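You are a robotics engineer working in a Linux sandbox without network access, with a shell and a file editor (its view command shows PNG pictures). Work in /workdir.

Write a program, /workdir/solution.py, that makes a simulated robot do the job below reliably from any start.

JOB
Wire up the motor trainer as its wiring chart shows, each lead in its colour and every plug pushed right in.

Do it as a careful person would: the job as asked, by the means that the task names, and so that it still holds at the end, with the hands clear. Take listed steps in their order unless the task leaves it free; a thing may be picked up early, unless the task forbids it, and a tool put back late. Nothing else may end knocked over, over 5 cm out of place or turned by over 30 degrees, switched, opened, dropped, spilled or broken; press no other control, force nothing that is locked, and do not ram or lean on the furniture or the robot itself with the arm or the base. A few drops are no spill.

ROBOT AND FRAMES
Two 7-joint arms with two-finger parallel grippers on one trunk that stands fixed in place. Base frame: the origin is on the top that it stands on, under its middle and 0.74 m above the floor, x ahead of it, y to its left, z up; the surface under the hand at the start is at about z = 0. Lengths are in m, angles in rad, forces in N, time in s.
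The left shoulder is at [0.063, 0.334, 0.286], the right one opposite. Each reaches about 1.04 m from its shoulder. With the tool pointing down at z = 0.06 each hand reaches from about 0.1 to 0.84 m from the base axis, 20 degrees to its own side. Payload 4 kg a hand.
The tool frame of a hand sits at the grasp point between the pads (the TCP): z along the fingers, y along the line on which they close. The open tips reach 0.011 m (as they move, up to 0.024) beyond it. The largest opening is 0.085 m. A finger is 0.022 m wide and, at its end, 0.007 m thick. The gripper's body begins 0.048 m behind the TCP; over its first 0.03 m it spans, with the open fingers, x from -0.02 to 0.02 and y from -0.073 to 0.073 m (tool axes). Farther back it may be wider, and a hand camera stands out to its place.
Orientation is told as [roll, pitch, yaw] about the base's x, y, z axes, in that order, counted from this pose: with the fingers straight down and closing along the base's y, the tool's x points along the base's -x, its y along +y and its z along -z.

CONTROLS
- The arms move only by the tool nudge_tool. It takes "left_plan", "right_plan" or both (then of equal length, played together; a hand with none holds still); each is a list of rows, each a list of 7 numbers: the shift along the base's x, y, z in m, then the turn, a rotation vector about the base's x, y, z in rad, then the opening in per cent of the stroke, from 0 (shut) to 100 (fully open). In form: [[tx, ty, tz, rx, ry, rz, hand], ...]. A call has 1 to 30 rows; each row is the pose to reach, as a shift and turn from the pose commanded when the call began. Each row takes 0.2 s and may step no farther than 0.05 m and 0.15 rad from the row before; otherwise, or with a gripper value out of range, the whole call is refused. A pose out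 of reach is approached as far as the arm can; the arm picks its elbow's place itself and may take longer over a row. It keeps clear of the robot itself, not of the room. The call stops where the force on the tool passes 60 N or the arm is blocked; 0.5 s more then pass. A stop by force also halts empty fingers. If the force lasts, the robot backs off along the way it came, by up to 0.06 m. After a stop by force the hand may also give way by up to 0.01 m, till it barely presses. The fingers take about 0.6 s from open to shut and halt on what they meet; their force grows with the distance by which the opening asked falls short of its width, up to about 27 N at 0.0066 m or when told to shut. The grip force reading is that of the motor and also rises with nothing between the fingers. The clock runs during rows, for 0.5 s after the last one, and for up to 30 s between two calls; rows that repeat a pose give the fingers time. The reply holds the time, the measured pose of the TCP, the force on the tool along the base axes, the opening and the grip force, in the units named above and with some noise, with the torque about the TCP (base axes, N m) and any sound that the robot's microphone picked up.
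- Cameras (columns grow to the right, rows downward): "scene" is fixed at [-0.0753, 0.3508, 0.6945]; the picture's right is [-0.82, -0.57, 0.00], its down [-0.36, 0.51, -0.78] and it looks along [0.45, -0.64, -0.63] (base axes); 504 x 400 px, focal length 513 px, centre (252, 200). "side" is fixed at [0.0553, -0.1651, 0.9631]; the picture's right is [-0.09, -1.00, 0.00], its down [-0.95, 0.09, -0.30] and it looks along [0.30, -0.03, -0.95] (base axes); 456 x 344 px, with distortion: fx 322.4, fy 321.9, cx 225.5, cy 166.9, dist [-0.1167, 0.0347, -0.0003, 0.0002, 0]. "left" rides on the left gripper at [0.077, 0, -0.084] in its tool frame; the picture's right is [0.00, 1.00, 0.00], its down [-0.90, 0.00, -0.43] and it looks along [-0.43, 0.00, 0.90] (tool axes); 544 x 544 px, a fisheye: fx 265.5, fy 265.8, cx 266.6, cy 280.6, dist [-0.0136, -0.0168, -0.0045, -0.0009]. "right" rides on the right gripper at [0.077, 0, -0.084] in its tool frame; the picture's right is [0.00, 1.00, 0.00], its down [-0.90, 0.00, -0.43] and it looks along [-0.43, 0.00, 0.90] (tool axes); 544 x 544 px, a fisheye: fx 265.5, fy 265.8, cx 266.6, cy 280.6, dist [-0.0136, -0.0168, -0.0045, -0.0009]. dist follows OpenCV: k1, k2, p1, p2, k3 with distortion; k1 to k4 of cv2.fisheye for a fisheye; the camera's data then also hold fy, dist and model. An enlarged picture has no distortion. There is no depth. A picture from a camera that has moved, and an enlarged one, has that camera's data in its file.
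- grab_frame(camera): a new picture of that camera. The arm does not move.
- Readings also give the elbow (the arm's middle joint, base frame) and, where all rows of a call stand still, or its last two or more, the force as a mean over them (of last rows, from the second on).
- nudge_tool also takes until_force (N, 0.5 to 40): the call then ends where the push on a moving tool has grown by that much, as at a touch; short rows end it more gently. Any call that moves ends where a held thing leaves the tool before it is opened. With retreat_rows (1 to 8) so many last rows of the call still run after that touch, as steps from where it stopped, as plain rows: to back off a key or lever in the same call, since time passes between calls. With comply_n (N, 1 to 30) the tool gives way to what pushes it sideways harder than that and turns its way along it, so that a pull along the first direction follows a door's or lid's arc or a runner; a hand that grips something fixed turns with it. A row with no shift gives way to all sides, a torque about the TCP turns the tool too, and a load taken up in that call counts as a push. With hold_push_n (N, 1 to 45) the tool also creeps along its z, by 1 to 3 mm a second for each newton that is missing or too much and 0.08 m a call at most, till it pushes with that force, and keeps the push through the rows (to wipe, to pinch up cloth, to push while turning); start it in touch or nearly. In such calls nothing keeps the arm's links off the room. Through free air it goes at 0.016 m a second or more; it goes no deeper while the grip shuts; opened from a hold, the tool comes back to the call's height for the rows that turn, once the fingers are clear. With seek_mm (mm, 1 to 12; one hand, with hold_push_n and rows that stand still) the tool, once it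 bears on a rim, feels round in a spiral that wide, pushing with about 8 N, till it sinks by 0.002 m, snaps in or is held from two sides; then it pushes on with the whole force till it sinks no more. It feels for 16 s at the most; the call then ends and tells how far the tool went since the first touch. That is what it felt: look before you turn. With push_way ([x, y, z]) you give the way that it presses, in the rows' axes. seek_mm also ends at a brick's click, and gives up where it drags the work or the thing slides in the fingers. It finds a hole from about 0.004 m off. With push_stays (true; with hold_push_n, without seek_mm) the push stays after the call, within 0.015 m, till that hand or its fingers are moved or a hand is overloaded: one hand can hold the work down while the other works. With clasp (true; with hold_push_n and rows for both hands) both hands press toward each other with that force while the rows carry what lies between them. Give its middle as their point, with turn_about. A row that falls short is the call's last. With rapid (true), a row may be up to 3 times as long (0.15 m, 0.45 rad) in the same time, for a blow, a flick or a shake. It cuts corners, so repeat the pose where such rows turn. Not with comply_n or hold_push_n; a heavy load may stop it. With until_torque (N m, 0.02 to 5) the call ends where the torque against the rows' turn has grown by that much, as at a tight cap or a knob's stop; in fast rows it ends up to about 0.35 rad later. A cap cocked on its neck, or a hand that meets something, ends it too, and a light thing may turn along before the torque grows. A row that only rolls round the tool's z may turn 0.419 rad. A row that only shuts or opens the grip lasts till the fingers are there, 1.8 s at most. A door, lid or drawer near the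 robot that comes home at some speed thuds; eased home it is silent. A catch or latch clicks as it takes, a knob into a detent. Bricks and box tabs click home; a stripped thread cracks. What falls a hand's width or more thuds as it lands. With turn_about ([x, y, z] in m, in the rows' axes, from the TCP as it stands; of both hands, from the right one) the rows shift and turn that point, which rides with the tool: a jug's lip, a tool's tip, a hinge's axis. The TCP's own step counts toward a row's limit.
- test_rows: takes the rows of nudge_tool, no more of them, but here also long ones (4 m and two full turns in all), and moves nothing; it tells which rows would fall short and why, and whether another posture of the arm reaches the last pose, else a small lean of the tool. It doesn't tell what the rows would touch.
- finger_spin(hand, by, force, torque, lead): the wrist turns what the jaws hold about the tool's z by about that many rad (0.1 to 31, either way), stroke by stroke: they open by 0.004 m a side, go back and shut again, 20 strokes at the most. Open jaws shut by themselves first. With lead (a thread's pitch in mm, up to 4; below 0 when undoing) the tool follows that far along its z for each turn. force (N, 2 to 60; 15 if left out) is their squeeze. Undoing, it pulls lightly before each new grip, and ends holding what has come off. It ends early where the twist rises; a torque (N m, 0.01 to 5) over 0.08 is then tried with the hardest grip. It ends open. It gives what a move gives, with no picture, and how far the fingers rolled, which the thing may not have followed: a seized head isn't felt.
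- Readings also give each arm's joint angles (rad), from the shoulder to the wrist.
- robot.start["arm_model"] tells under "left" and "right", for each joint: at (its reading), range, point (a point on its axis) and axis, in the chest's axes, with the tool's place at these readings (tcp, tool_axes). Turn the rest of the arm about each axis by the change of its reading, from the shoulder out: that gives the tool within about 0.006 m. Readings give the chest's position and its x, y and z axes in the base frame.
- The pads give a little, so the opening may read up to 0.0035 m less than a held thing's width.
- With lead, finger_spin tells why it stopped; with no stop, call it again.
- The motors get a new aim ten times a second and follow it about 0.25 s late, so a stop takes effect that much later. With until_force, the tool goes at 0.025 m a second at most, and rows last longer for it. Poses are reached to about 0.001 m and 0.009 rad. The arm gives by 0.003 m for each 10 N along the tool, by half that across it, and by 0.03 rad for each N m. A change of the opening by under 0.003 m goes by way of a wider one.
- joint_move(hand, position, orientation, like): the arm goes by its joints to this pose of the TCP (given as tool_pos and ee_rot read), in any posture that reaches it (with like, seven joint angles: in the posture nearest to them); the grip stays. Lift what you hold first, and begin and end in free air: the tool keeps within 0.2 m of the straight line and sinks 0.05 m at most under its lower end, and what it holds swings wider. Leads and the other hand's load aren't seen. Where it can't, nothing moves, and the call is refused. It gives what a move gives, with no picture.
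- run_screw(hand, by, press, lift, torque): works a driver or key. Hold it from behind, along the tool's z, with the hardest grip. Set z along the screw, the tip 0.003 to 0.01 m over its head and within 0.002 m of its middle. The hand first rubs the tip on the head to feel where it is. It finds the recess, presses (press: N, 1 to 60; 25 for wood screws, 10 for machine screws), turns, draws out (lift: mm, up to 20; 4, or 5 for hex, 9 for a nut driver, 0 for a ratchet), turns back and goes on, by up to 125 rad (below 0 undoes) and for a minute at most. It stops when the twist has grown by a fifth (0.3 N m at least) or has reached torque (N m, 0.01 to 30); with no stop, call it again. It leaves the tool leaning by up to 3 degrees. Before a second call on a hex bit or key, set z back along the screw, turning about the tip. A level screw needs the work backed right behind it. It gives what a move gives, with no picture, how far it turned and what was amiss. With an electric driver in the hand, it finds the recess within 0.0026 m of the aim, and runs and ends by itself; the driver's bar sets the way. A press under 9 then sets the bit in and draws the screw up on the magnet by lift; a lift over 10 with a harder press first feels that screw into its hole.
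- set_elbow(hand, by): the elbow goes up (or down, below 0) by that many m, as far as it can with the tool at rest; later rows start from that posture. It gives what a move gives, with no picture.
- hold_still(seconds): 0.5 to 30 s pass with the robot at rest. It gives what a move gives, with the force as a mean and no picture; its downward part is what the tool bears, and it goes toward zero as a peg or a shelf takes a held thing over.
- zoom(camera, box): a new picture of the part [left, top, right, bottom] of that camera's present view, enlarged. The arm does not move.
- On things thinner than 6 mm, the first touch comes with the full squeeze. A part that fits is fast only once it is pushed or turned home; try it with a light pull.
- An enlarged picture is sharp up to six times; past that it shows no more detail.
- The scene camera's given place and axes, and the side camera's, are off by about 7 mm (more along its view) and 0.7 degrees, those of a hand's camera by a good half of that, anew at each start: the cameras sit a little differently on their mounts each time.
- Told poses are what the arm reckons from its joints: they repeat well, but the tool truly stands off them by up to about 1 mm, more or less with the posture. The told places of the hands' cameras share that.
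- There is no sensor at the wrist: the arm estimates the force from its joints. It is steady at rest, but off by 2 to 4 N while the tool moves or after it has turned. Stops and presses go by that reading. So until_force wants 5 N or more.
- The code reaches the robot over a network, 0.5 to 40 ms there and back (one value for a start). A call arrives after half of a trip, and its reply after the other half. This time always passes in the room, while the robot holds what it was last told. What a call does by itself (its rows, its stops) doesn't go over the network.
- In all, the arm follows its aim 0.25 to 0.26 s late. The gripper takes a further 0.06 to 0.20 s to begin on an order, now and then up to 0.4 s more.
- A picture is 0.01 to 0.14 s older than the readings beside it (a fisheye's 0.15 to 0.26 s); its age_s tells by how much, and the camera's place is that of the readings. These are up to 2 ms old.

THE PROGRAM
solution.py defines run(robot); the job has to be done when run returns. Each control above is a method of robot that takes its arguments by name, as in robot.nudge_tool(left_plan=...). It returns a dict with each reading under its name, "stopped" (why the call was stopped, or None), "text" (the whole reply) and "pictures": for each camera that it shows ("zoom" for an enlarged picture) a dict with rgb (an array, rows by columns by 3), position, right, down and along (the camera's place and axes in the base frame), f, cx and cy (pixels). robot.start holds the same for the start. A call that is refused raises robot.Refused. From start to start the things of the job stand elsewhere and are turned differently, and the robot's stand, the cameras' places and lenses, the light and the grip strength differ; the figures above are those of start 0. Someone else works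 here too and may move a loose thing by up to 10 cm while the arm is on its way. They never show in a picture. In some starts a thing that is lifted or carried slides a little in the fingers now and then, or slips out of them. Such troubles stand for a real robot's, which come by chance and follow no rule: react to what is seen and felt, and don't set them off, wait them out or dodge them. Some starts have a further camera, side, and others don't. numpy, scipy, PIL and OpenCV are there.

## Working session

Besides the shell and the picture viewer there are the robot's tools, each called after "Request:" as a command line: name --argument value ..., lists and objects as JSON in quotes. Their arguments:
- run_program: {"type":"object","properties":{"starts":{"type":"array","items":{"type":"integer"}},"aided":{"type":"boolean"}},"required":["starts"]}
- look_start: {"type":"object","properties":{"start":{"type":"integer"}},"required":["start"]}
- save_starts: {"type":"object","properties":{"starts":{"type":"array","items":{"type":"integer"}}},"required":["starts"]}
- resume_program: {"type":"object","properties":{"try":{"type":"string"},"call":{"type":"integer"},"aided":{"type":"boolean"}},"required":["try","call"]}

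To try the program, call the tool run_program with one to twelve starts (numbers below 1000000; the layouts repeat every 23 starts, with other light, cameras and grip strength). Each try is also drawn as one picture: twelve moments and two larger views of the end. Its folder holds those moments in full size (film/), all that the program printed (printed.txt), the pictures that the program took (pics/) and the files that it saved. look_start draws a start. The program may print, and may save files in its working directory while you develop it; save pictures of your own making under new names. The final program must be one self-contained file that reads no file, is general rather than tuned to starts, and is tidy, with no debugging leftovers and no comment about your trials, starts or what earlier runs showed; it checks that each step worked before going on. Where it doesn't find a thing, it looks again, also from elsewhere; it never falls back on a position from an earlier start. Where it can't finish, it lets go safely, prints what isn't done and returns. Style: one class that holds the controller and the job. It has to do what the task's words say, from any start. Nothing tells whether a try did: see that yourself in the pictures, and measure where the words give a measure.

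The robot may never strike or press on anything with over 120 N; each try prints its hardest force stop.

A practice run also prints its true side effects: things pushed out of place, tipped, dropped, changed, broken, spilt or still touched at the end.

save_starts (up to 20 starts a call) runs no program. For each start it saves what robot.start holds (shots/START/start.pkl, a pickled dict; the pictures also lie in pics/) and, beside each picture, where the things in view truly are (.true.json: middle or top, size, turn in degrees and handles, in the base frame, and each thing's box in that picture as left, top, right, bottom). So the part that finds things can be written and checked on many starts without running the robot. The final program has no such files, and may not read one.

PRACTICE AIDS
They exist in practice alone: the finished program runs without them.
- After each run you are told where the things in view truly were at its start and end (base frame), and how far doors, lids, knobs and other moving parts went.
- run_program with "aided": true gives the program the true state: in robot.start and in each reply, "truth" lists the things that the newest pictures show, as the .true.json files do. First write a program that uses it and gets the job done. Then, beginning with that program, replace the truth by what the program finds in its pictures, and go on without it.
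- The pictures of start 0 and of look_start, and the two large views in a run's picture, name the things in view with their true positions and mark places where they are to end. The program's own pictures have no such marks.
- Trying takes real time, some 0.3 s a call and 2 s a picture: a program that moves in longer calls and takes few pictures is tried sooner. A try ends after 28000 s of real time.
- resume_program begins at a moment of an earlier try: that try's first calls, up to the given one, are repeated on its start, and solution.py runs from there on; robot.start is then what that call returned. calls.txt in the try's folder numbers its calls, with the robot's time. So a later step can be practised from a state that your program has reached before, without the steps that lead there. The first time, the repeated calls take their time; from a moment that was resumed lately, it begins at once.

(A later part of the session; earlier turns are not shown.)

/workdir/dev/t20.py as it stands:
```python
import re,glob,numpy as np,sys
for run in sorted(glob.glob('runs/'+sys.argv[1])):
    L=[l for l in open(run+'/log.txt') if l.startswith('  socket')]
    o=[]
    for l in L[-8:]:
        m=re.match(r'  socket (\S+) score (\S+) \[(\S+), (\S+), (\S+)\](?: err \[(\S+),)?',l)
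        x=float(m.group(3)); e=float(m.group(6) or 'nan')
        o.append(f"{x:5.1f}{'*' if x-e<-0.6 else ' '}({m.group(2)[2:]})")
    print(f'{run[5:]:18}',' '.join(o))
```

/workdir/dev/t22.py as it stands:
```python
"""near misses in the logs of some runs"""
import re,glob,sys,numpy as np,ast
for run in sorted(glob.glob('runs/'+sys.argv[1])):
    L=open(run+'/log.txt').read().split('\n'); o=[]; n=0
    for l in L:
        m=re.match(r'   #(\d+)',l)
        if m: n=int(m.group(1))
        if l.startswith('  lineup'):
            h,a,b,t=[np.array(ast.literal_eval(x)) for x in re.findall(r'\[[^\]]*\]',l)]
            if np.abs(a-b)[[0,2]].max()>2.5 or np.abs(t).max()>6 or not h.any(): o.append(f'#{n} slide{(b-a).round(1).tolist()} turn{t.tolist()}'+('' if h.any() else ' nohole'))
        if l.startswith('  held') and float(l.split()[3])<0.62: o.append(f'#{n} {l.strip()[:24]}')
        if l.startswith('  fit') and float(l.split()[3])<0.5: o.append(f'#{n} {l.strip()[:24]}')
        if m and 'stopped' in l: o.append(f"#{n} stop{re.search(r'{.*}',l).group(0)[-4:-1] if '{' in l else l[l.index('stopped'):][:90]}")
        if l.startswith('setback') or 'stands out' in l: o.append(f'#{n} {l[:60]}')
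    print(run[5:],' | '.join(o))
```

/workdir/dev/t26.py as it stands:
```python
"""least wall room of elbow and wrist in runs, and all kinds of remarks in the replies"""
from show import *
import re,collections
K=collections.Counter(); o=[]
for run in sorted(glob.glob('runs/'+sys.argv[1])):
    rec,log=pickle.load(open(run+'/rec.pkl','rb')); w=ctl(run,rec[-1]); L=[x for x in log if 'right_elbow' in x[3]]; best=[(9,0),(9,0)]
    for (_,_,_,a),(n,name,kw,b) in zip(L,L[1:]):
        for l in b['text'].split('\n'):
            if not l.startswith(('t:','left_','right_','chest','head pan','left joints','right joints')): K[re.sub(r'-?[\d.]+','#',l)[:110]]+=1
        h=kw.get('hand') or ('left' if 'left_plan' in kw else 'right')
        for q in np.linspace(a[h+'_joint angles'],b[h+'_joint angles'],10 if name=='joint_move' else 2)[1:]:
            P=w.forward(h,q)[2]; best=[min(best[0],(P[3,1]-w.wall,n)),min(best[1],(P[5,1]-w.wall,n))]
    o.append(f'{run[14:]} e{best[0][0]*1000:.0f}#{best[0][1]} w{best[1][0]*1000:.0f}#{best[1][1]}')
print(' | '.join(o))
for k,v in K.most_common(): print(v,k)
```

Request:
run_program --starts '[318013,327085,252304,253231,438364,475079,302082,815090,945472,310968,276134,280828]'

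```text
start 318013: the program ran to its end; ended at 371 s after 248 calls; force stops 0; side effects: none; picture: runs/021_start318013/film.png
truly, at the start (base frame, m): black lead middle [0.202, 0.107, 0.003]; black plug middle [0.303, 0.111, 0.006], turned -104.0 degrees; black plug middle [0.29, 0.058, 0.006], turned -104.0 degrees; red lead middle [0.193, -0.017, 0.003]; red plug middle [0.288, 0.015, 0.006], turned -87.0 degrees; red plug middle [0.291, -0.039, 0.006], turned -87.0 degrees; blue lead middle [0.194, -0.104, 0.003]; blue plug middle [0.294, -0.108, 0.006], turned -108.0 degrees; blue plug middle [0.278, -0.159, 0.006], turned -108.0 degrees; yellow lead middle [0.186, -0.283, 0.003]; yellow plug middle [0.267, -0.223, 0.006], turned -69.0 degrees; yellow plug middle [0.286, -0.274, 0.006], turned -69.0 degrees; wiring chart middle [0.604, -0.107, 0.133], turned -90.0 degrees; training arm turntable middle [0.325, 0.284, 0.079], turned to 40.0 degrees (shut -60.0, open 60.0); blue upper arm middle [0.298, 0.317, 0.131], turned to 43.0 degrees (shut 30.0, open 120.0); green forearm middle [0.267, 0.354, 0.163], turned to -96.0 degrees (shut -105.0, open 20.0)
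truly, at the end (base frame, m): black lead middle [0.288, -0.02, 0.022]; black plug middle [0.382, 0.025, 0.036], turned -90.0 degrees; black plug middle [0.382, -0.065, 0.036], turned -90.0 degrees; red lead middle [0.288, 0.015, 0.02]; red plug middle [0.382, 0.06, 0.036], turned -90.0 degrees; red plug middle [0.382, -0.03, 0.036], turned -90.0 degrees; blue lead middle [0.287, -0.168, 0.021]; blue plug middle [0.382, -0.14, 0.036], turned -90.0 degrees; blue plug middle [0.382, -0.195, 0.036], turned -90.0 degrees; yellow lead middle [0.291, -0.167, 0.02]; yellow plug middle [0.382, -0.105, 0.036], turned -90.0 degrees; yellow plug middle [0.382, -0.23, 0.036], turned -90.0 degrees
truly, parts that move: training arm turntable turns from -60 (shut) to 60 (open) degrees: 40 at the start, 40 to 40 on the way, 40 at the end; blue upper arm turns from 30 (shut) to 120 (open) degrees: 43 at the start, 43 to 43 on the way, 43 at the end; green forearm turns from -105 (shut) to 20 (open) degrees: -96 at the start, -96 to -96 on the way, -96 at the end; orange claw turns from -80 (shut) to 80 (open) degrees: 45 at the start, 45 to 45 on the way, 45 at the end
all eight plugs are in | seeks 0 pops 0 refused 0 leant 0

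start 327085: the program ran to its end; ended at 386 s after 245 calls; force stops 0; side effects: none; picture: runs/021_start327085/film.png
truly, at the start (base frame, m): black lead middle [0.138, 0.041, 0.003]; black plug middle [0.231, 0.08, 0.006], turned -83.0 degrees; black plug middle [0.237, 0.026, 0.006], turned -83.0 degrees; red lead middle [0.134, -0.112, 0.003]; red plug middle [0.222, -0.067, 0.006], turned -74.0 degrees; red plug middle [0.232, -0.1, 0.006], turned -71.0 degrees; blue lead middle [0.151, -0.182, 0.003]; blue plug middle [0.249, -0.167, 0.006], turned -94.0 degrees; blue plug middle [0.245, -0.217, 0.006], turned -98.0 degrees; yellow lead middle [0.194, -0.313, 0.003]; yellow plug middle [0.295, -0.315, 0.006], turned -107.0 degrees; yellow plug middle [0.279, -0.367, 0.006], turned -107.0 degrees; wiring chart middle [0.54, -0.02, 0.133], turned -89.0 degrees; training arm turntable middle [0.275, 0.234, 0.079], turned to 40.0 degrees (shut -60.0, open 60.0)
truly, at the end (base frame, m): black lead middle [0.238, -0.07, 0.022]; black plug middle [0.332, -0.025, 0.036], turned -90.0 degrees; black plug middle [0.332, -0.115, 0.036], turned -90.0 degrees; red lead middle [0.238, -0.035, 0.02]; red plug middle [0.332, 0.01, 0.036], turned -90.0 degrees; red plug middle [0.332, -0.08, 0.036], turned -90.0 degrees; blue lead middle [0.237, -0.217, 0.019]; blue plug middle [0.332, -0.19, 0.036], turned -91.0 degrees; blue plug middle [0.332, -0.245, 0.036], turned -90.0 degrees; yellow lead middle [0.24, -0.217, 0.023]; yellow plug middle [0.332, -0.155, 0.036], turned -90.0 degrees; yellow plug middle [0.332, -0.28, 0.036], turned -90.0 degrees
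truly, parts that move: training arm turntable turns from -60 (shut) to 60 (open) degrees: 40 at the start, 40 to 40 on the way, 40 at the end; blue upper arm turns from 30 (shut) to 120 (open) degrees: 43 at the start, 43 to 43 on the way, 43 at the end; green forearm turns from -105 (shut) to 20 (open) degrees: -96 at the start, -96 to -96 on the way, -96 at the end
all eight plugs are in | seeks 0 pops 0 refused 0 leant 0

start 252304: the program ran to its end; ended at 402 s after 250 calls; force stops 0; side effects: none; picture: runs/021_start252304/film.png
truly, at the start (base frame, m): black lead middle [0.242, 0.067, 0.003]; black plug middle [0.341, 0.084, 0.006], turned -96.0 degrees; black plug middle [0.335, 0.03, 0.006], turned -96.0 degrees; red lead middle [0.252, -0.063, 0.004]; red plug middle [0.344, -0.021, 0.006], turned -76.0 degrees; red plug middle [0.351, -0.074, 0.006], turned -82.0 degrees; blue lead middle [0.245, -0.128, 0.003]; blue plug middle [0.345, -0.121, 0.006], turned -101.0 degrees; blue plug middle [0.334, -0.174, 0.006], turned -101.0 degrees; yellow lead middle [0.292, -0.264, 0.003]; yellow plug middle [0.388, -0.293, 0.006], turned -122.0 degrees; yellow plug middle [0.36, -0.339, 0.006], turned -122.0 degrees; wiring chart middle [0.647, -0.095, 0.133], turned -90.0 degrees; training arm turntable middle [0.375, 0.284, 0.079], turned to 40.0 degrees (shut -60.0, open 60.0); blue upper arm middle [0.348, 0.317, 0.131], turned to 43.0 degrees (shut 30.0, open 120.0); green forearm middle [0.317, 0.354, 0.163], turned to -96.0 degrees (shut -105.0, open 20.0)
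truly, at the end (base frame, m): black lead middle [0.339, -0.011, 0.021]; black plug middle [0.432, 0.025, 0.036], turned -90.0 degrees; black plug middle [0.432, -0.065, 0.036], turned -90.0 degrees; red lead middle [0.34, 0.003, 0.02]; red plug middle [0.432, 0.06, 0.036], turned -90.0 degrees; red plug middle [0.432, -0.03, 0.036], turned -90.0 degrees; blue lead middle [0.337, -0.168, 0.02]; blue plug middle [0.432, -0.14, 0.036], turned -90.0 degrees; blue plug middle [0.432, -0.195, 0.036], turned -90.0 degrees; yellow lead middle [0.34, -0.168, 0.023]; yellow plug middle [0.432, -0.105, 0.036], turned -90.0 degrees; yellow plug middle [0.432, -0.23, 0.036], turned -90.0 degrees
truly, parts that move: training arm turntable turns from -60 (shut) to 60 (open) degrees: 40 at the start, 40 to 40 on the way, 40 at the end; blue upper arm turns from 30 (shut) to 120 (open) degrees: 43 at the start, 43 to 43 on the way, 43 at the end; green forearm turns from -105 (shut) to 20 (open) degrees: -96 at the start, -96 to -96 on the way, -96 at the end
all eight plugs are in | seeks 0 pops 0 refused 0 leant 0

start 253231: the program ran to its end; ended at 379 s after 253 calls; force stops 0; side effects: none; picture: runs/021_start253231/film.png
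truly, at the start (base frame, m): black lead middle [0.189, 0.043, 0.003]; black plug middle [0.274, 0.096, 0.006], turned -73.0 degrees; black plug middle [0.29, 0.044, 0.006], turned -73.0 degrees; red lead middle [0.249, -0.055, 0.003]; red plug middle [0.348, -0.037, 0.006], turned -95.0 degrees; red plug middle [0.343, -0.091, 0.006], turned -95.0 degrees; blue lead middle [0.215, -0.134, 0.003]; blue plug middle [0.316, -0.134, 0.006], turned -105.0 degrees; blue plug middle [0.301, -0.186, 0.006], turned -105.0 degrees; yellow lead middle [0.199, -0.264, 0.003]; yellow plug middle [0.3, -0.272, 0.006], turned -110.0 degrees; yellow plug middle [0.281, -0.322, 0.006], turned -110.0 degrees; wiring chart middle [0.597, -0.095, 0.133], turned -90.0 degrees; training arm turntable middle [0.325, 0.284, 0.079], turned to 40.0 degrees (shut -60.0, open 60.0); blue upper arm middle [0.298, 0.318, 0.131], turned to 43.0 degrees (shut 30.0, open 120.0)
truly, at the end (base frame, m): black lead middle [0.289, -0.01, 0.021]; black plug middle [0.382, 0.025, 0.036], turned -90.0 degrees; black plug middle [0.382, -0.065, 0.036], turned -90.0 degrees; red lead middle [0.29, 0.003, 0.02]; red plug middle [0.382, 0.06, 0.036], turned -90.0 degrees; red plug middle [0.382, -0.03, 0.036], turned -90.0 degrees; blue lead middle [0.287, -0.168, 0.02]; blue plug middle [0.382, -0.14, 0.036], turned -90.0 degrees; blue plug middle [0.382, -0.195, 0.036], turned -90.0 degrees; yellow lead middle [0.29, -0.167, 0.023]; yellow plug middle [0.382, -0.105, 0.036], turned -90.0 degrees; yellow plug middle [0.382, -0.23, 0.036], turned -90.0 degrees
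truly, parts that move: training arm turntable turns from -60 (shut) to 60 (open) degrees: 40 at the start, 40 to 40 on the way, 40 at the end; blue upper arm turns from 30 (shut) to 120 (open) degrees: 43 at the start, 43 to 43 on the way, 43 at the end; green forearm turns from -105 (shut) to 20 (open) degrees: -96 at the start, -96 to -96 on the way, -96 at the end; orange claw turns from -80 (shut) to 80 (open) degrees: 45 at the start, 45 to 45 on the way, 45 at the end
all eight plugs are in | seeks 0 pops 0 refused 0 leant 0

start 438364: the program ran to its end; ended at 355 s after 251 calls; force stops 0; side effects: none; picture: runs/021_start438364/film.png
truly, at the start (base frame, m): black lead middle [0.273, 0.004, 0.003]; black plug middle [0.37, 0.031, 0.006], turned -90.0 degrees; black plug middle [0.37, -0.023, 0.006], turned -90.0 degrees; red lead middle [0.245, -0.09, 0.003]; red plug middle [0.341, -0.058, 0.006], turned -87.0 degrees; red plug middle [0.344, -0.112, 0.006], turned -87.0 degrees; blue lead middle [0.275, -0.251, 0.003]; blue plug middle [0.341, -0.174, 0.006], turned -57.0 degrees; blue plug middle [0.37, -0.22, 0.006], turned -56.0 degrees; yellow lead middle [0.224, -0.256, 0.005]; yellow plug middle [0.321, -0.282, 0.006], turned -120.0 degrees; yellow plug middle [0.294, -0.326, 0.006], turned -119.0 degrees; blue upper arm middle [0.348, 0.268, 0.131], turned to 43.0 degrees (shut 30.0, open 120.0); training arm turntable middle [0.375, 0.234, 0.079], turned to 40.0 degrees (shut -60.0, open 60.0); wiring chart middle [0.647, -0.145, 0.133], turned -90.0 degrees; green forearm middle [0.317, 0.304, 0.163], turned to -96.0 degrees (shut -105.0, open 20.0)
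truly, at the end (base frame, m): black lead middle [0.338, -0.07, 0.021]; black plug middle [0.432, -0.025, 0.036], turned -90.0 degrees; black plug middle [0.432, -0.115, 0.036], turned -90.0 degrees; red lead middle [0.338, -0.036, 0.019]; red plug middle [0.432, 0.01, 0.036], turned -90.0 degrees; red plug middle [0.432, -0.08, 0.036], turned -90.0 degrees; blue lead middle [0.337, -0.217, 0.02]; blue plug middle [0.432, -0.19, 0.036], turned -90.0 degrees; blue plug middle [0.432, -0.245, 0.036], turned -90.0 degrees; yellow lead middle [0.34, -0.217, 0.023]; yellow plug middle [0.432, -0.155, 0.036], turned -90.0 degrees; yellow plug middle [0.432, -0.28, 0.036], turned -90.0 degrees
truly, parts that move: blue upper arm turns from 30 (shut) to 120 (open) degrees: 43 at the start, 43 to 43 on the way, 43 at the end; training arm turntable turns from -60 (shut) to 60 (open) degrees: 40 at the start, 40 to 40 on the way, 40 at the end; green forearm turns from -105 (shut) to 20 (open) degrees: -96 at the start, -96 to -96 on the way, -96 at the end; orange claw turns from -80 (shut) to 80 (open) degrees: 45 at the start, 45 to 45 on the way, 45 at the end
all eight plugs are in | seeks 0 pops 0 refused 0 leant 0

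start 475079: the program ran to its end; ended at 376 s after 248 calls; force stops 0; side effects: none; picture: runs/021_start475079/film.png
truly, at the start (base frame, m): black lead middle [0.165, 0.044, 0.003]; black plug middle [0.26, 0.076, 0.006], turned -87.0 degrees; black plug middle [0.263, 0.022, 0.006], turned -87.0 degrees; red lead middle [0.199, -0.077, 0.003]; red plug middle [0.292, -0.038, 0.006], turned -83.0 degrees; red plug middle [0.299, -0.091, 0.006], turned -83.0 degrees; blue lead middle [0.236, -0.165, 0.003]; blue plug middle [0.33, -0.13, 0.006], turned -85.0 degrees; blue plug middle [0.335, -0.184, 0.006], turned -85.0 degrees; yellow lead middle [0.22, -0.333, 0.003]; yellow plug middle [0.298, -0.27, 0.006], turned -67.0 degrees; yellow plug middle [0.319, -0.32, 0.006], turned -67.0 degrees; wiring chart middle [0.589, -0.099, 0.133], turned -90.0 degrees; blue upper arm middle [0.298, 0.317, 0.131], turned to 43.0 degrees (shut 30.0, open 120.0); training arm turntable middle [0.325, 0.284, 0.079], turned to 40.0 degrees (shut -60.0, open 60.0)
truly, at the end (base frame, m): black lead middle [0.289, -0.011, 0.021]; black plug middle [0.382, 0.025, 0.036], turned -90.0 degrees; black plug middle [0.382, -0.065, 0.036], turned -90.0 degrees; red lead middle [0.29, 0.002, 0.02]; red plug middle [0.382, 0.06, 0.036], turned -90.0 degrees; red plug middle [0.382, -0.03, 0.036], turned -90.0 degrees; blue lead middle [0.287, -0.167, 0.02]; blue plug middle [0.382, -0.14, 0.036], turned -91.0 degrees; blue plug middle [0.382, -0.195, 0.036], turned -90.0 degrees; yellow lead middle [0.29, -0.168, 0.023]; yellow plug middle [0.382, -0.105, 0.036], turned -90.0 degrees; yellow plug middle [0.382, -0.23, 0.036], turned -90.0 degrees
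truly, parts that move: blue upper arm turns from 30 (shut) to 120 (open) degrees: 43 at the start, 43 to 43 on the way, 43 at the end; training arm turntable turns from -60 (shut) to 60 (open) degrees: 40 at the start, 40 to 40 on the way, 40 at the end; green forearm turns from -105 (shut) to 20 (open) degrees: -96 at the start, -96 to -96 on the way, -96 at the end
all eight plugs are in | seeks 0 pops 0 refused 0 leant 0

start 302082: the program ran to its end; ended at 372 s after 254 calls; force stops 0; side effects: none; picture: runs/021_start302082/film.png
truly, at the start (base frame, m): black lead middle [0.266, 0.006, 0.003]; black plug middle [0.357, 0.05, 0.006], turned -80.0 degrees; black plug middle [0.366, -0.003, 0.006], turned -80.0 degrees; red lead middle [0.251, -0.129, 0.004]; red plug middle [0.327, -0.063, 0.006], turned -64.0 degrees; red plug middle [0.35, -0.112, 0.006], turned -65.0 degrees; blue lead middle [0.286, -0.188, 0.004]; blue plug middle [0.386, -0.175, 0.006], turned -97.0 degrees; blue plug middle [0.378, -0.229, 0.006], turned -100.0 degrees; yellow lead middle [0.292, -0.408, 0.003]; yellow plug middle [0.367, -0.341, 0.006], turned -63.0 degrees; yellow plug middle [0.391, -0.389, 0.006], turned -63.0 degrees; wiring chart middle [0.647, -0.145, 0.133], turned -90.0 degrees; training arm turntable middle [0.375, 0.234, 0.079], turned to 40.0 degrees (shut -60.0, open 60.0); blue upper arm middle [0.348, 0.268, 0.131], turned to 43.0 degrees (shut 30.0, open 120.0); green forearm middle [0.317, 0.304, 0.163], turned to -96.0 degrees (shut -105.0, open 20.0)
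truly, at the end (base frame, m): black lead middle [0.337, -0.07, 0.023]; black plug middle [0.432, -0.025, 0.036], turned -90.0 degrees; black plug middle [0.432, -0.115, 0.036], turned -90.0 degrees; red lead middle [0.356, -0.072, 0.024]; red plug middle [0.432, 0.01, 0.036], turned -90.0 degrees; red plug middle [0.432, -0.08, 0.036], turned -90.0 degrees; blue lead middle [0.351, -0.183, 0.02]; blue plug middle [0.432, -0.19, 0.036], turned -90.0 degrees; blue plug middle [0.432, -0.245, 0.036], turned -90.0 degrees; yellow lead middle [0.34, -0.217, 0.023]; yellow plug middle [0.432, -0.155, 0.036], turned -90.0 degrees; yellow plug middle [0.432, -0.28, 0.036], turned -90.0 degrees
truly, parts that move: training arm turntable turns from -60 (shut) to 60 (open) degrees: 40 at the start, 40 to 40 on the way, 40 at the end; blue upper arm turns from 30 (shut) to 120 (open) degrees: 43 at the start, 43 to 43 on the way, 43 at the end; green forearm turns from -105 (shut) to 20 (open) degrees: -96 at the start, -96 to -96 on the way, -96 at the end
all eight plugs are in | seeks 0 pops 0 refused 0 leant 0

start 815090: the program ran to its end; ended at 374 s after 253 calls; force stops 0; side effects: none; picture: runs/021_start815090/film.png
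truly, at the start (base frame, m): black lead middle [0.211, 0.149, 0.003]; black plug middle [0.312, 0.138, 0.006], turned -112.0 degrees; black plug middle [0.292, 0.088, 0.006], turned -112.0 degrees; red lead middle [0.186, -0.008, 0.003]; red plug middle [0.284, 0.016, 0.006], turned -91.0 degrees; red plug middle [0.283, -0.038, 0.006], turned -91.0 degrees; blue lead middle [0.259, -0.102, 0.003]; blue plug middle [0.355, -0.133, 0.006], turned -123.0 degrees; blue plug middle [0.325, -0.178, 0.006], turned -123.0 degrees; yellow lead middle [0.134, -0.156, 0.003]; yellow plug middle [0.235, -0.157, 0.006], turned -106.0 degrees; yellow plug middle [0.22, -0.209, 0.006], turned -106.0 degrees; wiring chart middle [0.597, -0.095, 0.133], turned -90.0 degrees; blue upper arm middle [0.298, 0.317, 0.131], turned to 43.0 degrees (shut 30.0, open 120.0); training arm turntable middle [0.325, 0.284, 0.079], turned to 40.0 degrees (shut -60.0, open 60.0); green forearm middle [0.267, 0.354, 0.163], turned to -96.0 degrees (shut -105.0, open 20.0)
truly, at the end (base frame, m): black lead middle [0.297, -0.021, 0.027]; black plug middle [0.382, -0.065, 0.036], turned -90.0 degrees; black plug middle [0.382, 0.025, 0.036], turned -90.0 degrees; red lead middle [0.288, 0.014, 0.019]; red plug middle [0.382, 0.06, 0.036], turned -90.0 degrees; red plug middle [0.382, -0.03, 0.036], turned -90.0 degrees; blue lead middle [0.287, -0.167, 0.02]; blue plug middle [0.382, -0.14, 0.036], turned -90.0 degrees; blue plug middle [0.382, -0.195, 0.036], turned -90.0 degrees; yellow lead middle [0.291, -0.168, 0.021]; yellow plug middle [0.382, -0.105, 0.036], turned -90.0 degrees; yellow plug middle [0.382, -0.23, 0.036], turned -90.0 degrees
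truly, parts that move: blue upper arm turns from 30 (shut) to 120 (open) degrees: 43 at the start, 43 to 43 on the way, 43 at the end; training arm turntable turns from -60 (shut) to 60 (open) degrees: 40 at the start, 40 to 40 on the way, 40 at the end; green forearm turns from -105 (shut) to 20 (open) degrees: -96 at the start, -96 to -96 on the way, -96 at the end; orange claw turns from -80 (shut) to 80 (open) degrees: 45 at the start, 45 to 45 on the way, 45 at the end
all eight plugs are in | seeks 0 pops 0 refused 0 leant 0

start 945472: the program ran to its end; ended at 375 s after 250 calls; force stops 0; side effects: none; picture: runs/021_start945472/film.png
truly, at the start (base frame, m): black lead middle [0.194, 0.117, 0.003]; black plug middle [0.29, 0.144, 0.006], turned -90.0 degrees; black plug middle [0.29, 0.09, 0.006], turned -90.0 degrees; red lead middle [0.187, -0.004, 0.003]; red plug middle [0.282, -0.036, 0.006], turned -124.0 degrees; red plug middle [0.252, -0.081, 0.006], turned -124.0 degrees; blue lead middle [0.155, -0.16, 0.003]; blue plug middle [0.254, -0.14, 0.006], turned -94.0 degrees; blue plug middle [0.25, -0.193, 0.006], turned -94.0 degrees; yellow lead middle [0.177, -0.35, 0.003]; yellow plug middle [0.248, -0.278, 0.006], turned -60.0 degrees; yellow plug middle [0.275, -0.325, 0.006], turned -60.0 degrees; wiring chart middle [0.547, -0.095, 0.133], turned -90.0 degrees; training arm turntable middle [0.275, 0.284, 0.079], turned to 40.0 degrees (shut -60.0, open 60.0); blue upper arm middle [0.248, 0.317, 0.131], turned to 43.0 degrees (shut 30.0, open 120.0)
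truly, at the end (base frame, m): black lead middle [0.238, -0.021, 0.021]; black plug middle [0.332, 0.025, 0.036], turned -90.0 degrees; black plug middle [0.332, -0.065, 0.036], turned -90.0 degrees; red lead middle [0.238, 0.015, 0.019]; red plug middle [0.332, 0.06, 0.036], turned -90.0 degrees; red plug middle [0.332, -0.03, 0.036], turned -90.0 degrees; blue lead middle [0.237, -0.168, 0.02]; blue plug middle [0.332, -0.14, 0.036], turned -90.0 degrees; blue plug middle [0.332, -0.195, 0.036], turned -90.0 degrees; yellow lead middle [0.24, -0.167, 0.022]; yellow plug middle [0.332, -0.105, 0.036], turned -90.0 degrees; yellow plug middle [0.332, -0.23, 0.036], turned -90.0 degrees
truly, parts that move: training arm turntable turns from -60 (shut) to 60 (open) degrees: 40 at the start, 40 to 40 on the way, 40 at the end; blue upper arm turns from 30 (shut) to 120 (open) degrees: 43 at the start, 43 to 43 on the way, 43 at the end; green forearm turns from -105 (shut) to 20 (open) degrees: -96 at the start, -96 to -96 on the way, -96 at the end; orange claw turns from -80 (shut) to 80 (open) degrees: 45 at the start, 45 to 45 on the way, 45 at the end
all eight plugs are in | seeks 0 pops 0 refused 0 leant 0

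start 310968: the program ran to its end; ended at 381 s after 250 calls; force stops 0; side effects: none; picture: runs/021_start310968/film.png
truly, at the start (base frame, m): black lead middle [0.197, 0.179, 0.003]; black plug middle [0.293, 0.152, 0.006], turned -121.0 degrees; black plug middle [0.265, 0.105, 0.006], turned -121.0 degrees; red lead middle [0.169, -0.015, 0.003]; red plug middle [0.269, -0.018, 0.006], turned -107.0 degrees; red plug middle [0.253, -0.07, 0.006], turned -107.0 degrees; blue lead middle [0.164, -0.114, 0.003]; blue plug middle [0.265, -0.122, 0.006], turned -110.0 degrees; blue plug middle [0.246, -0.173, 0.006], turned -110.0 degrees; yellow lead middle [0.199, -0.344, 0.003]; yellow plug middle [0.274, -0.277, 0.006], turned -64.0 degrees; yellow plug middle [0.298, -0.326, 0.006], turned -64.0 degrees; wiring chart middle [0.54, -0.096, 0.133], turned -90.0 degrees
truly, at the end (base frame, m): black lead middle [0.238, -0.02, 0.021]; black plug middle [0.332, 0.025, 0.036], turned -90.0 degrees; black plug middle [0.332, -0.065, 0.036], turned -90.0 degrees; red lead middle [0.238, 0.015, 0.02]; red plug middle [0.332, 0.06, 0.036], turned -90.0 degrees; red plug middle [0.332, -0.03, 0.036], turned -90.0 degrees; blue lead middle [0.237, -0.168, 0.02]; blue plug middle [0.332, -0.14, 0.036], turned -90.0 degrees; blue plug middle [0.332, -0.195, 0.036], turned -90.0 degrees; yellow lead middle [0.24, -0.167, 0.022]; yellow plug middle [0.332, -0.105, 0.036], turned -90.0 degrees; yellow plug middle [0.332, -0.23, 0.036], turned -90.0 degrees
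truly, parts that move: training arm turntable turns from -60 (shut) to 60 (open) degrees: 40 at the start, 40 to 40 on the way, 40 at the end; blue upper arm turns from 30 (shut) to 120 (open) degrees: 43 at the start, 43 to 43 on the way, 43 at the end; green forearm turns from -105 (shut) to 20 (open) degrees: -96 at the start, -96 to -96 on the way, -96 at the end; orange claw turns from -80 (shut) to 80 (open) degrees: 45 at the start, 45 to 45 on the way, 45 at the end
all eight plugs are in | seeks 0 pops 0 refused 0 leant 0

start 276134: the program ran to its end; ended at 381 s after 251 calls; force stops 0; side effects: none; picture: runs/021_start276134/film.png
truly, at the start (base frame, m): black lead middle [0.233, 0.044, 0.003]; black plug middle [0.334, 0.048, 0.006], turned -103.0 degrees; black plug middle [0.322, -0.004, 0.006], turned -103.0 degrees; red lead middle [0.238, -0.042, 0.003]; red plug middle [0.337, -0.058, 0.006], turned -115.0 degrees; red plug middle [0.315, -0.107, 0.006], turned -115.0 degrees; blue lead middle [0.245, -0.17, 0.003]; blue plug middle [0.345, -0.169, 0.006], turned -105.0 degrees; blue plug middle [0.331, -0.221, 0.006], turned -105.0 degrees; yellow lead middle [0.235, -0.243, 0.003]; yellow plug middle [0.333, -0.268, 0.006], turned -120.0 degrees; yellow plug middle [0.305, -0.315, 0.006], turned -120.0 degrees; wiring chart middle [0.647, -0.142, 0.133], turned -89.0 degrees; blue upper arm middle [0.348, 0.268, 0.131], turned to 43.0 degrees (shut 30.0, open 120.0); training arm turntable middle [0.375, 0.234, 0.079], turned to 40.0 degrees (shut -60.0, open 60.0); green forearm middle [0.317, 0.304, 0.163], turned to -96.0 degrees (shut -105.0, open 20.0)
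truly, at the end (base frame, m): black lead middle [0.339, -0.06, 0.021]; black plug middle [0.432, -0.025, 0.036], turned -90.0 degrees; black plug middle [0.432, -0.115, 0.036], turned -90.0 degrees; red lead middle [0.34, -0.047, 0.019]; red plug middle [0.432, 0.01, 0.036], turned -90.0 degrees; red plug middle [0.432, -0.08, 0.036], turned -90.0 degrees; blue lead middle [0.337, -0.217, 0.019]; blue plug middle [0.432, -0.19, 0.036], turned -90.0 degrees; blue plug middle [0.432, -0.245, 0.036], turned -90.0 degrees; yellow lead middle [0.34, -0.217, 0.022]; yellow plug middle [0.432, -0.155, 0.036], turned -90.0 degrees; yellow plug middle [0.432, -0.28, 0.036], turned -90.0 degrees
truly, parts that move: blue upper arm turns from 30 (shut) to 120 (open) degrees: 43 at the start, 43 to 43 on the way, 43 at the end; training arm turntable turns from -60 (shut) to 60 (open) degrees: 40 at the start, 40 to 40 on the way, 40 at the end; green forearm turns from -105 (shut) to 20 (open) degrees: -96 at the start, -96 to -96 on the way, -96 at the end
all eight plugs are in | seeks 0 pops 0 refused 0 leant 0

start 280828: the program ran to its end; ended at 378 s after 248 calls; force stops 0; side effects: none; picture: runs/021_start280828/film.png
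truly, at the start (base frame, m): black lead middle [0.247, 0.063, 0.003]; black plug middle [0.34, 0.101, 0.006], turned -83.0 degrees; black plug middle [0.346, 0.048, 0.006], turned -83.0 degrees; red lead middle [0.182, -0.095, 0.003]; red plug middle [0.281, -0.073, 0.006], turned -93.0 degrees; red plug middle [0.278, -0.127, 0.006], turned -93.0 degrees; blue lead middle [0.203, -0.189, 0.003]; blue plug middle [0.301, -0.169, 0.006], turned -94.0 degrees; blue plug middle [0.297, -0.222, 0.006], turned -94.0 degrees; yellow lead middle [0.214, -0.344, 0.003]; yellow plug middle [0.304, -0.3, 0.006], turned -79.0 degrees; yellow plug middle [0.314, -0.353, 0.006], turned -79.0 degrees; wiring chart middle [0.598, -0.121, 0.133], turned -88.0 degrees; training arm turntable middle [0.325, 0.234, 0.079], turned to 40.0 degrees (shut -60.0, open 60.0); blue upper arm middle [0.298, 0.267, 0.131], turned to 43.0 degrees (shut 30.0, open 120.0)
truly, at the end (base frame, m): black lead middle [0.288, -0.07, 0.021]; black plug middle [0.382, -0.025, 0.036], turned -90.0 degrees; black plug middle [0.382, -0.115, 0.036], turned -90.0 degrees; red lead middle [0.288, -0.035, 0.02]; red plug middle [0.382, 0.01, 0.036], turned -90.0 degrees; red plug middle [0.382, -0.08, 0.036], turned -90.0 degrees; blue lead middle [0.287, -0.218, 0.021]; blue plug middle [0.382, -0.19, 0.036], turned -90.0 degrees; blue plug middle [0.382, -0.245, 0.036], turned -90.0 degrees; yellow lead middle [0.291, -0.217, 0.019]; yellow plug middle [0.382, -0.155, 0.036], turned -90.0 degrees; yellow plug middle [0.382, -0.28, 0.036], turned -90.0 degrees
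truly, parts that move: training arm turntable turns from -60 (shut) to 60 (open) degrees: 40 at the start, 40 to 40 on the way, 40 at the end; blue upper arm turns from 30 (shut) to 120 (open) degrees: 43 at the start, 43 to 43 on the way, 43 at the end; green forearm turns from -105 (shut) to 20 (open) degrees: -96 at the start, -96 to -96 on the way, -96 at the end; orange claw turns from -80 (shut) to 80 (open) degrees: 45 at the start, 45 to 45 on the way, 45 at the end
all eight plugs are in | seeks 0 pops 0 refused 0 leant 0
```

```bash
cd /workdir; cp dev/main.py dev/main_021.py; cat dev/main.py dev/wrap.py | cmp - solution.py && echo "solution = main + wrap"; python3 dev/t22.py '021*'; python3 dev/t26.py '02[01]*'; python3 dev/t20.py '021*'
```

```text
solution = main + wrap
021_start252304 
021_start253231 #185 slide[0.2, 1.0, 3.8] turn[0.1, 3.4, -0.7]
021_start276134 
021_start280828 #132 held black score 0.59
021_start302082 #184 held black score 0.61
021_start310968 #182 slide[0.4, 0.3, 4.7] turn[0.0, 3.9, 0.1]
021_start318013 
021_start327085 #177 held black score 0.61
021_start438364 #230 slide[-2.8, 1.2, 0.3] turn[0.0, -2.3, 0.0]
021_start475079 #228 slide[-2.6, 1.4, -0.1] turn[-0.0, 0.3, -0.1]
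021_start815090 
021_start945472 #182 held black score 0.58 | #182 slide[0.6, -0.7, 2.9] turn[-0.0, 4.5, 0.3]
117 e121#38 w176#216 | 242866 e95#28 w107#3 | 252304 e94#236 w105#221 | 253231 e93#28 w136#42 | 276134 e145#42 w168#42 | 280828 e153#42 w177#3 | 302082 e137#240 w135#225 | 310968 e101#28 w136#3 | 318013 e92#28 w131#3 | 327085 e153#34 w179#216 | 438364 e149#42 w169#42 | 475079 e93#28 w100#3 | 815090 e93#28 w129#42 | 945472 e102#42 w136#3
112 heard: snap
021_start252304      0.4 (92)   0.6 (95)   0.6 (97)   0.6 (96)   0.8 (88)   0.8 (79)   0.9 (94)   0.7 (94)
021_start253231      1.1 (92)   1.2 (95)   1.0 (97)   1.1 (92)   0.5 (85)   0.6 (82)   0.5 (94)   0.6 (93)
021_start276134      0.5 (77)   0.5 (83)   0.6 (98)   0.6 (93)   0.1 (88)   0.3 (93)   0.3 (92)   0.3 (89)
021_start280828      0.5 (93)   0.7 (89)   0.8 (97)   0.7 (94)   0.5 (89)   0.5 (78)   0.5 (99)   0.4 (95)
021_start302082      0.5 (94)   0.5 (95)   0.4 (98)   0.5 (93)   0.2 (88)   0.3 (98)   0.3 (94)   0.2 (94)
021_start310968      0.8 (94)   0.8 (97)   0.9 (98)   0.8 (91)   0.4 (90)   0.4 (83)   0.5 (95)   0.2 (97)
021_start318013      0.9 (77)   0.8 (94)   0.7 (97)   0.6 (93)   0.4 (89)   0.5 (78)   0.4 (91)   0.4 (82)
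021_start327085      0.4 (86)   0.5 (97)   0.6 (97)   0.6 (95)   0.8 (89)   0.9 (81)   1.0 (97)   1.0 (90)
021_start438364      0.5 (84)   0.5 (97)   0.5 (97)   0.5 (96)   0.1 (91)   0.2 (97)   0.2 (98)   0.1 (97)
021_start475079      0.7 (91)   0.8 (89)   0.8 (97)   0.8 (95)   1.0 (87)   1.0 (79)   1.0 (94)   1.1 (89)
021_start815090      0.7 (78)   0.8 (97)   0.8 (98)   0.9 (81)   0.5 (77)   0.6 (80)   0.5 (96)   0.5 (96)
021_start945472      0.9 (88)   0.9 (95)   1.0 (90)   0.9 (93)   0.7 (84)   0.7 (95)   0.6 (95)   0.7 (90)
```

View /workdir/runs/021_start252304/film.png

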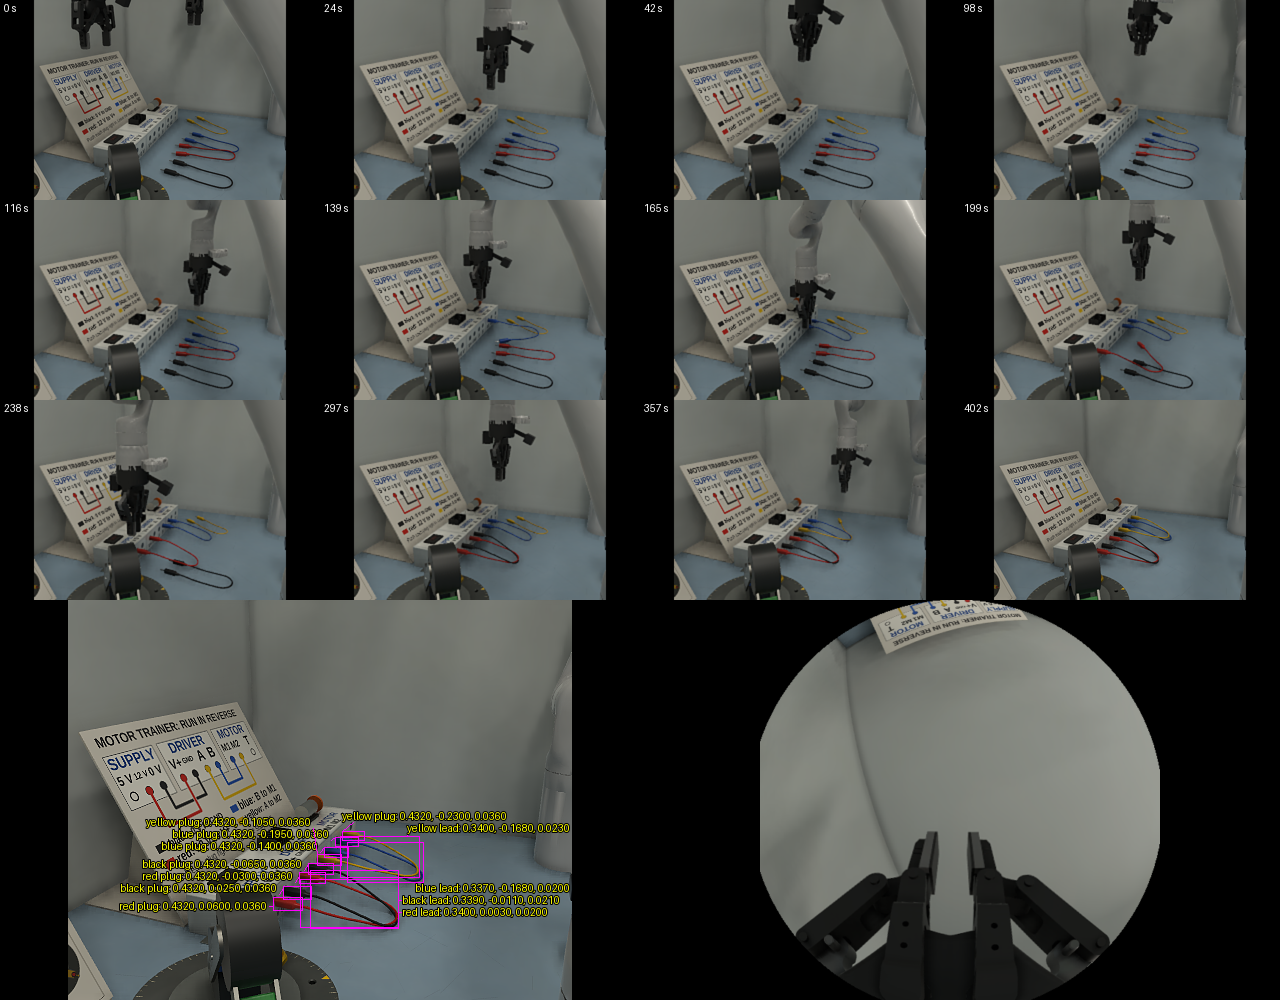

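```bash
cd /workdir; ls; ls dev; wc -l dev/main.py solution.py; cat dev/starts.txt | head -8; python -m pyflakes dev/main.py 2>&1 | head
```

```text
__pycache__
dev
mont.py
pics
runs
shots
solution.py
start0
v
ba0.py
col.py
col2.py
fault.py
geo.py
kin.py
lay.py
lib.py
main.py
main_016.py
main_018.py
main_021.py
main_v1.py
mk.sh
show.py
starts.txt
t1.py
t10.py
t11.py
t12.py
t13.py
t14.py
t15.py
t16.py
t17.py
t18.py
t19.py
t2.py
t20.py
t21.py
t22.py
t23.py
t24.py
t25.py
t26.py
t3.py
t4.py
t5.py
t6.py
t7.py
t8.py
t9.py
util.py
wrap.py
  1301 dev/main.py
  1388 solution.py
  2689 total
[276757, 589319, 242866, 110742, 211480, 933718, 932999, 672808, 193275, 201621, 4990, 10309]
[318013, 327085, 252304, 253231, 438364, 475079, 302082, 815090, 945472, 310968, 276134, 280828]
[727654, 714581, 267785, 88212, 388463, 36762, 541384, 611703, 29552, 829924, 633605, 554258]
[569597, 874313, 15967, 684861, 72737, 274988, 942434, 298529, 181706, 373243, 417833, 824015]
[141100, 473261, 479813, 463797, 269820, 120153, 947100, 226688, 468514, 731520, 245767, 75482]
[124324, 907675, 806517, 614108, 50275, 360063, 897591, 520570, 379445, 446679, 215124, 685331]
[937442, 257478, 789428, 685936, 738110, 481166, 724374, 415366, 440967, 710863, 610929, 223144]
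[171958, 570576, 803822, 272689, 947328, 754942, 512506, 273806, 514911, 981600, 271562, 877545]
python3.13: No module named pyflakes
```

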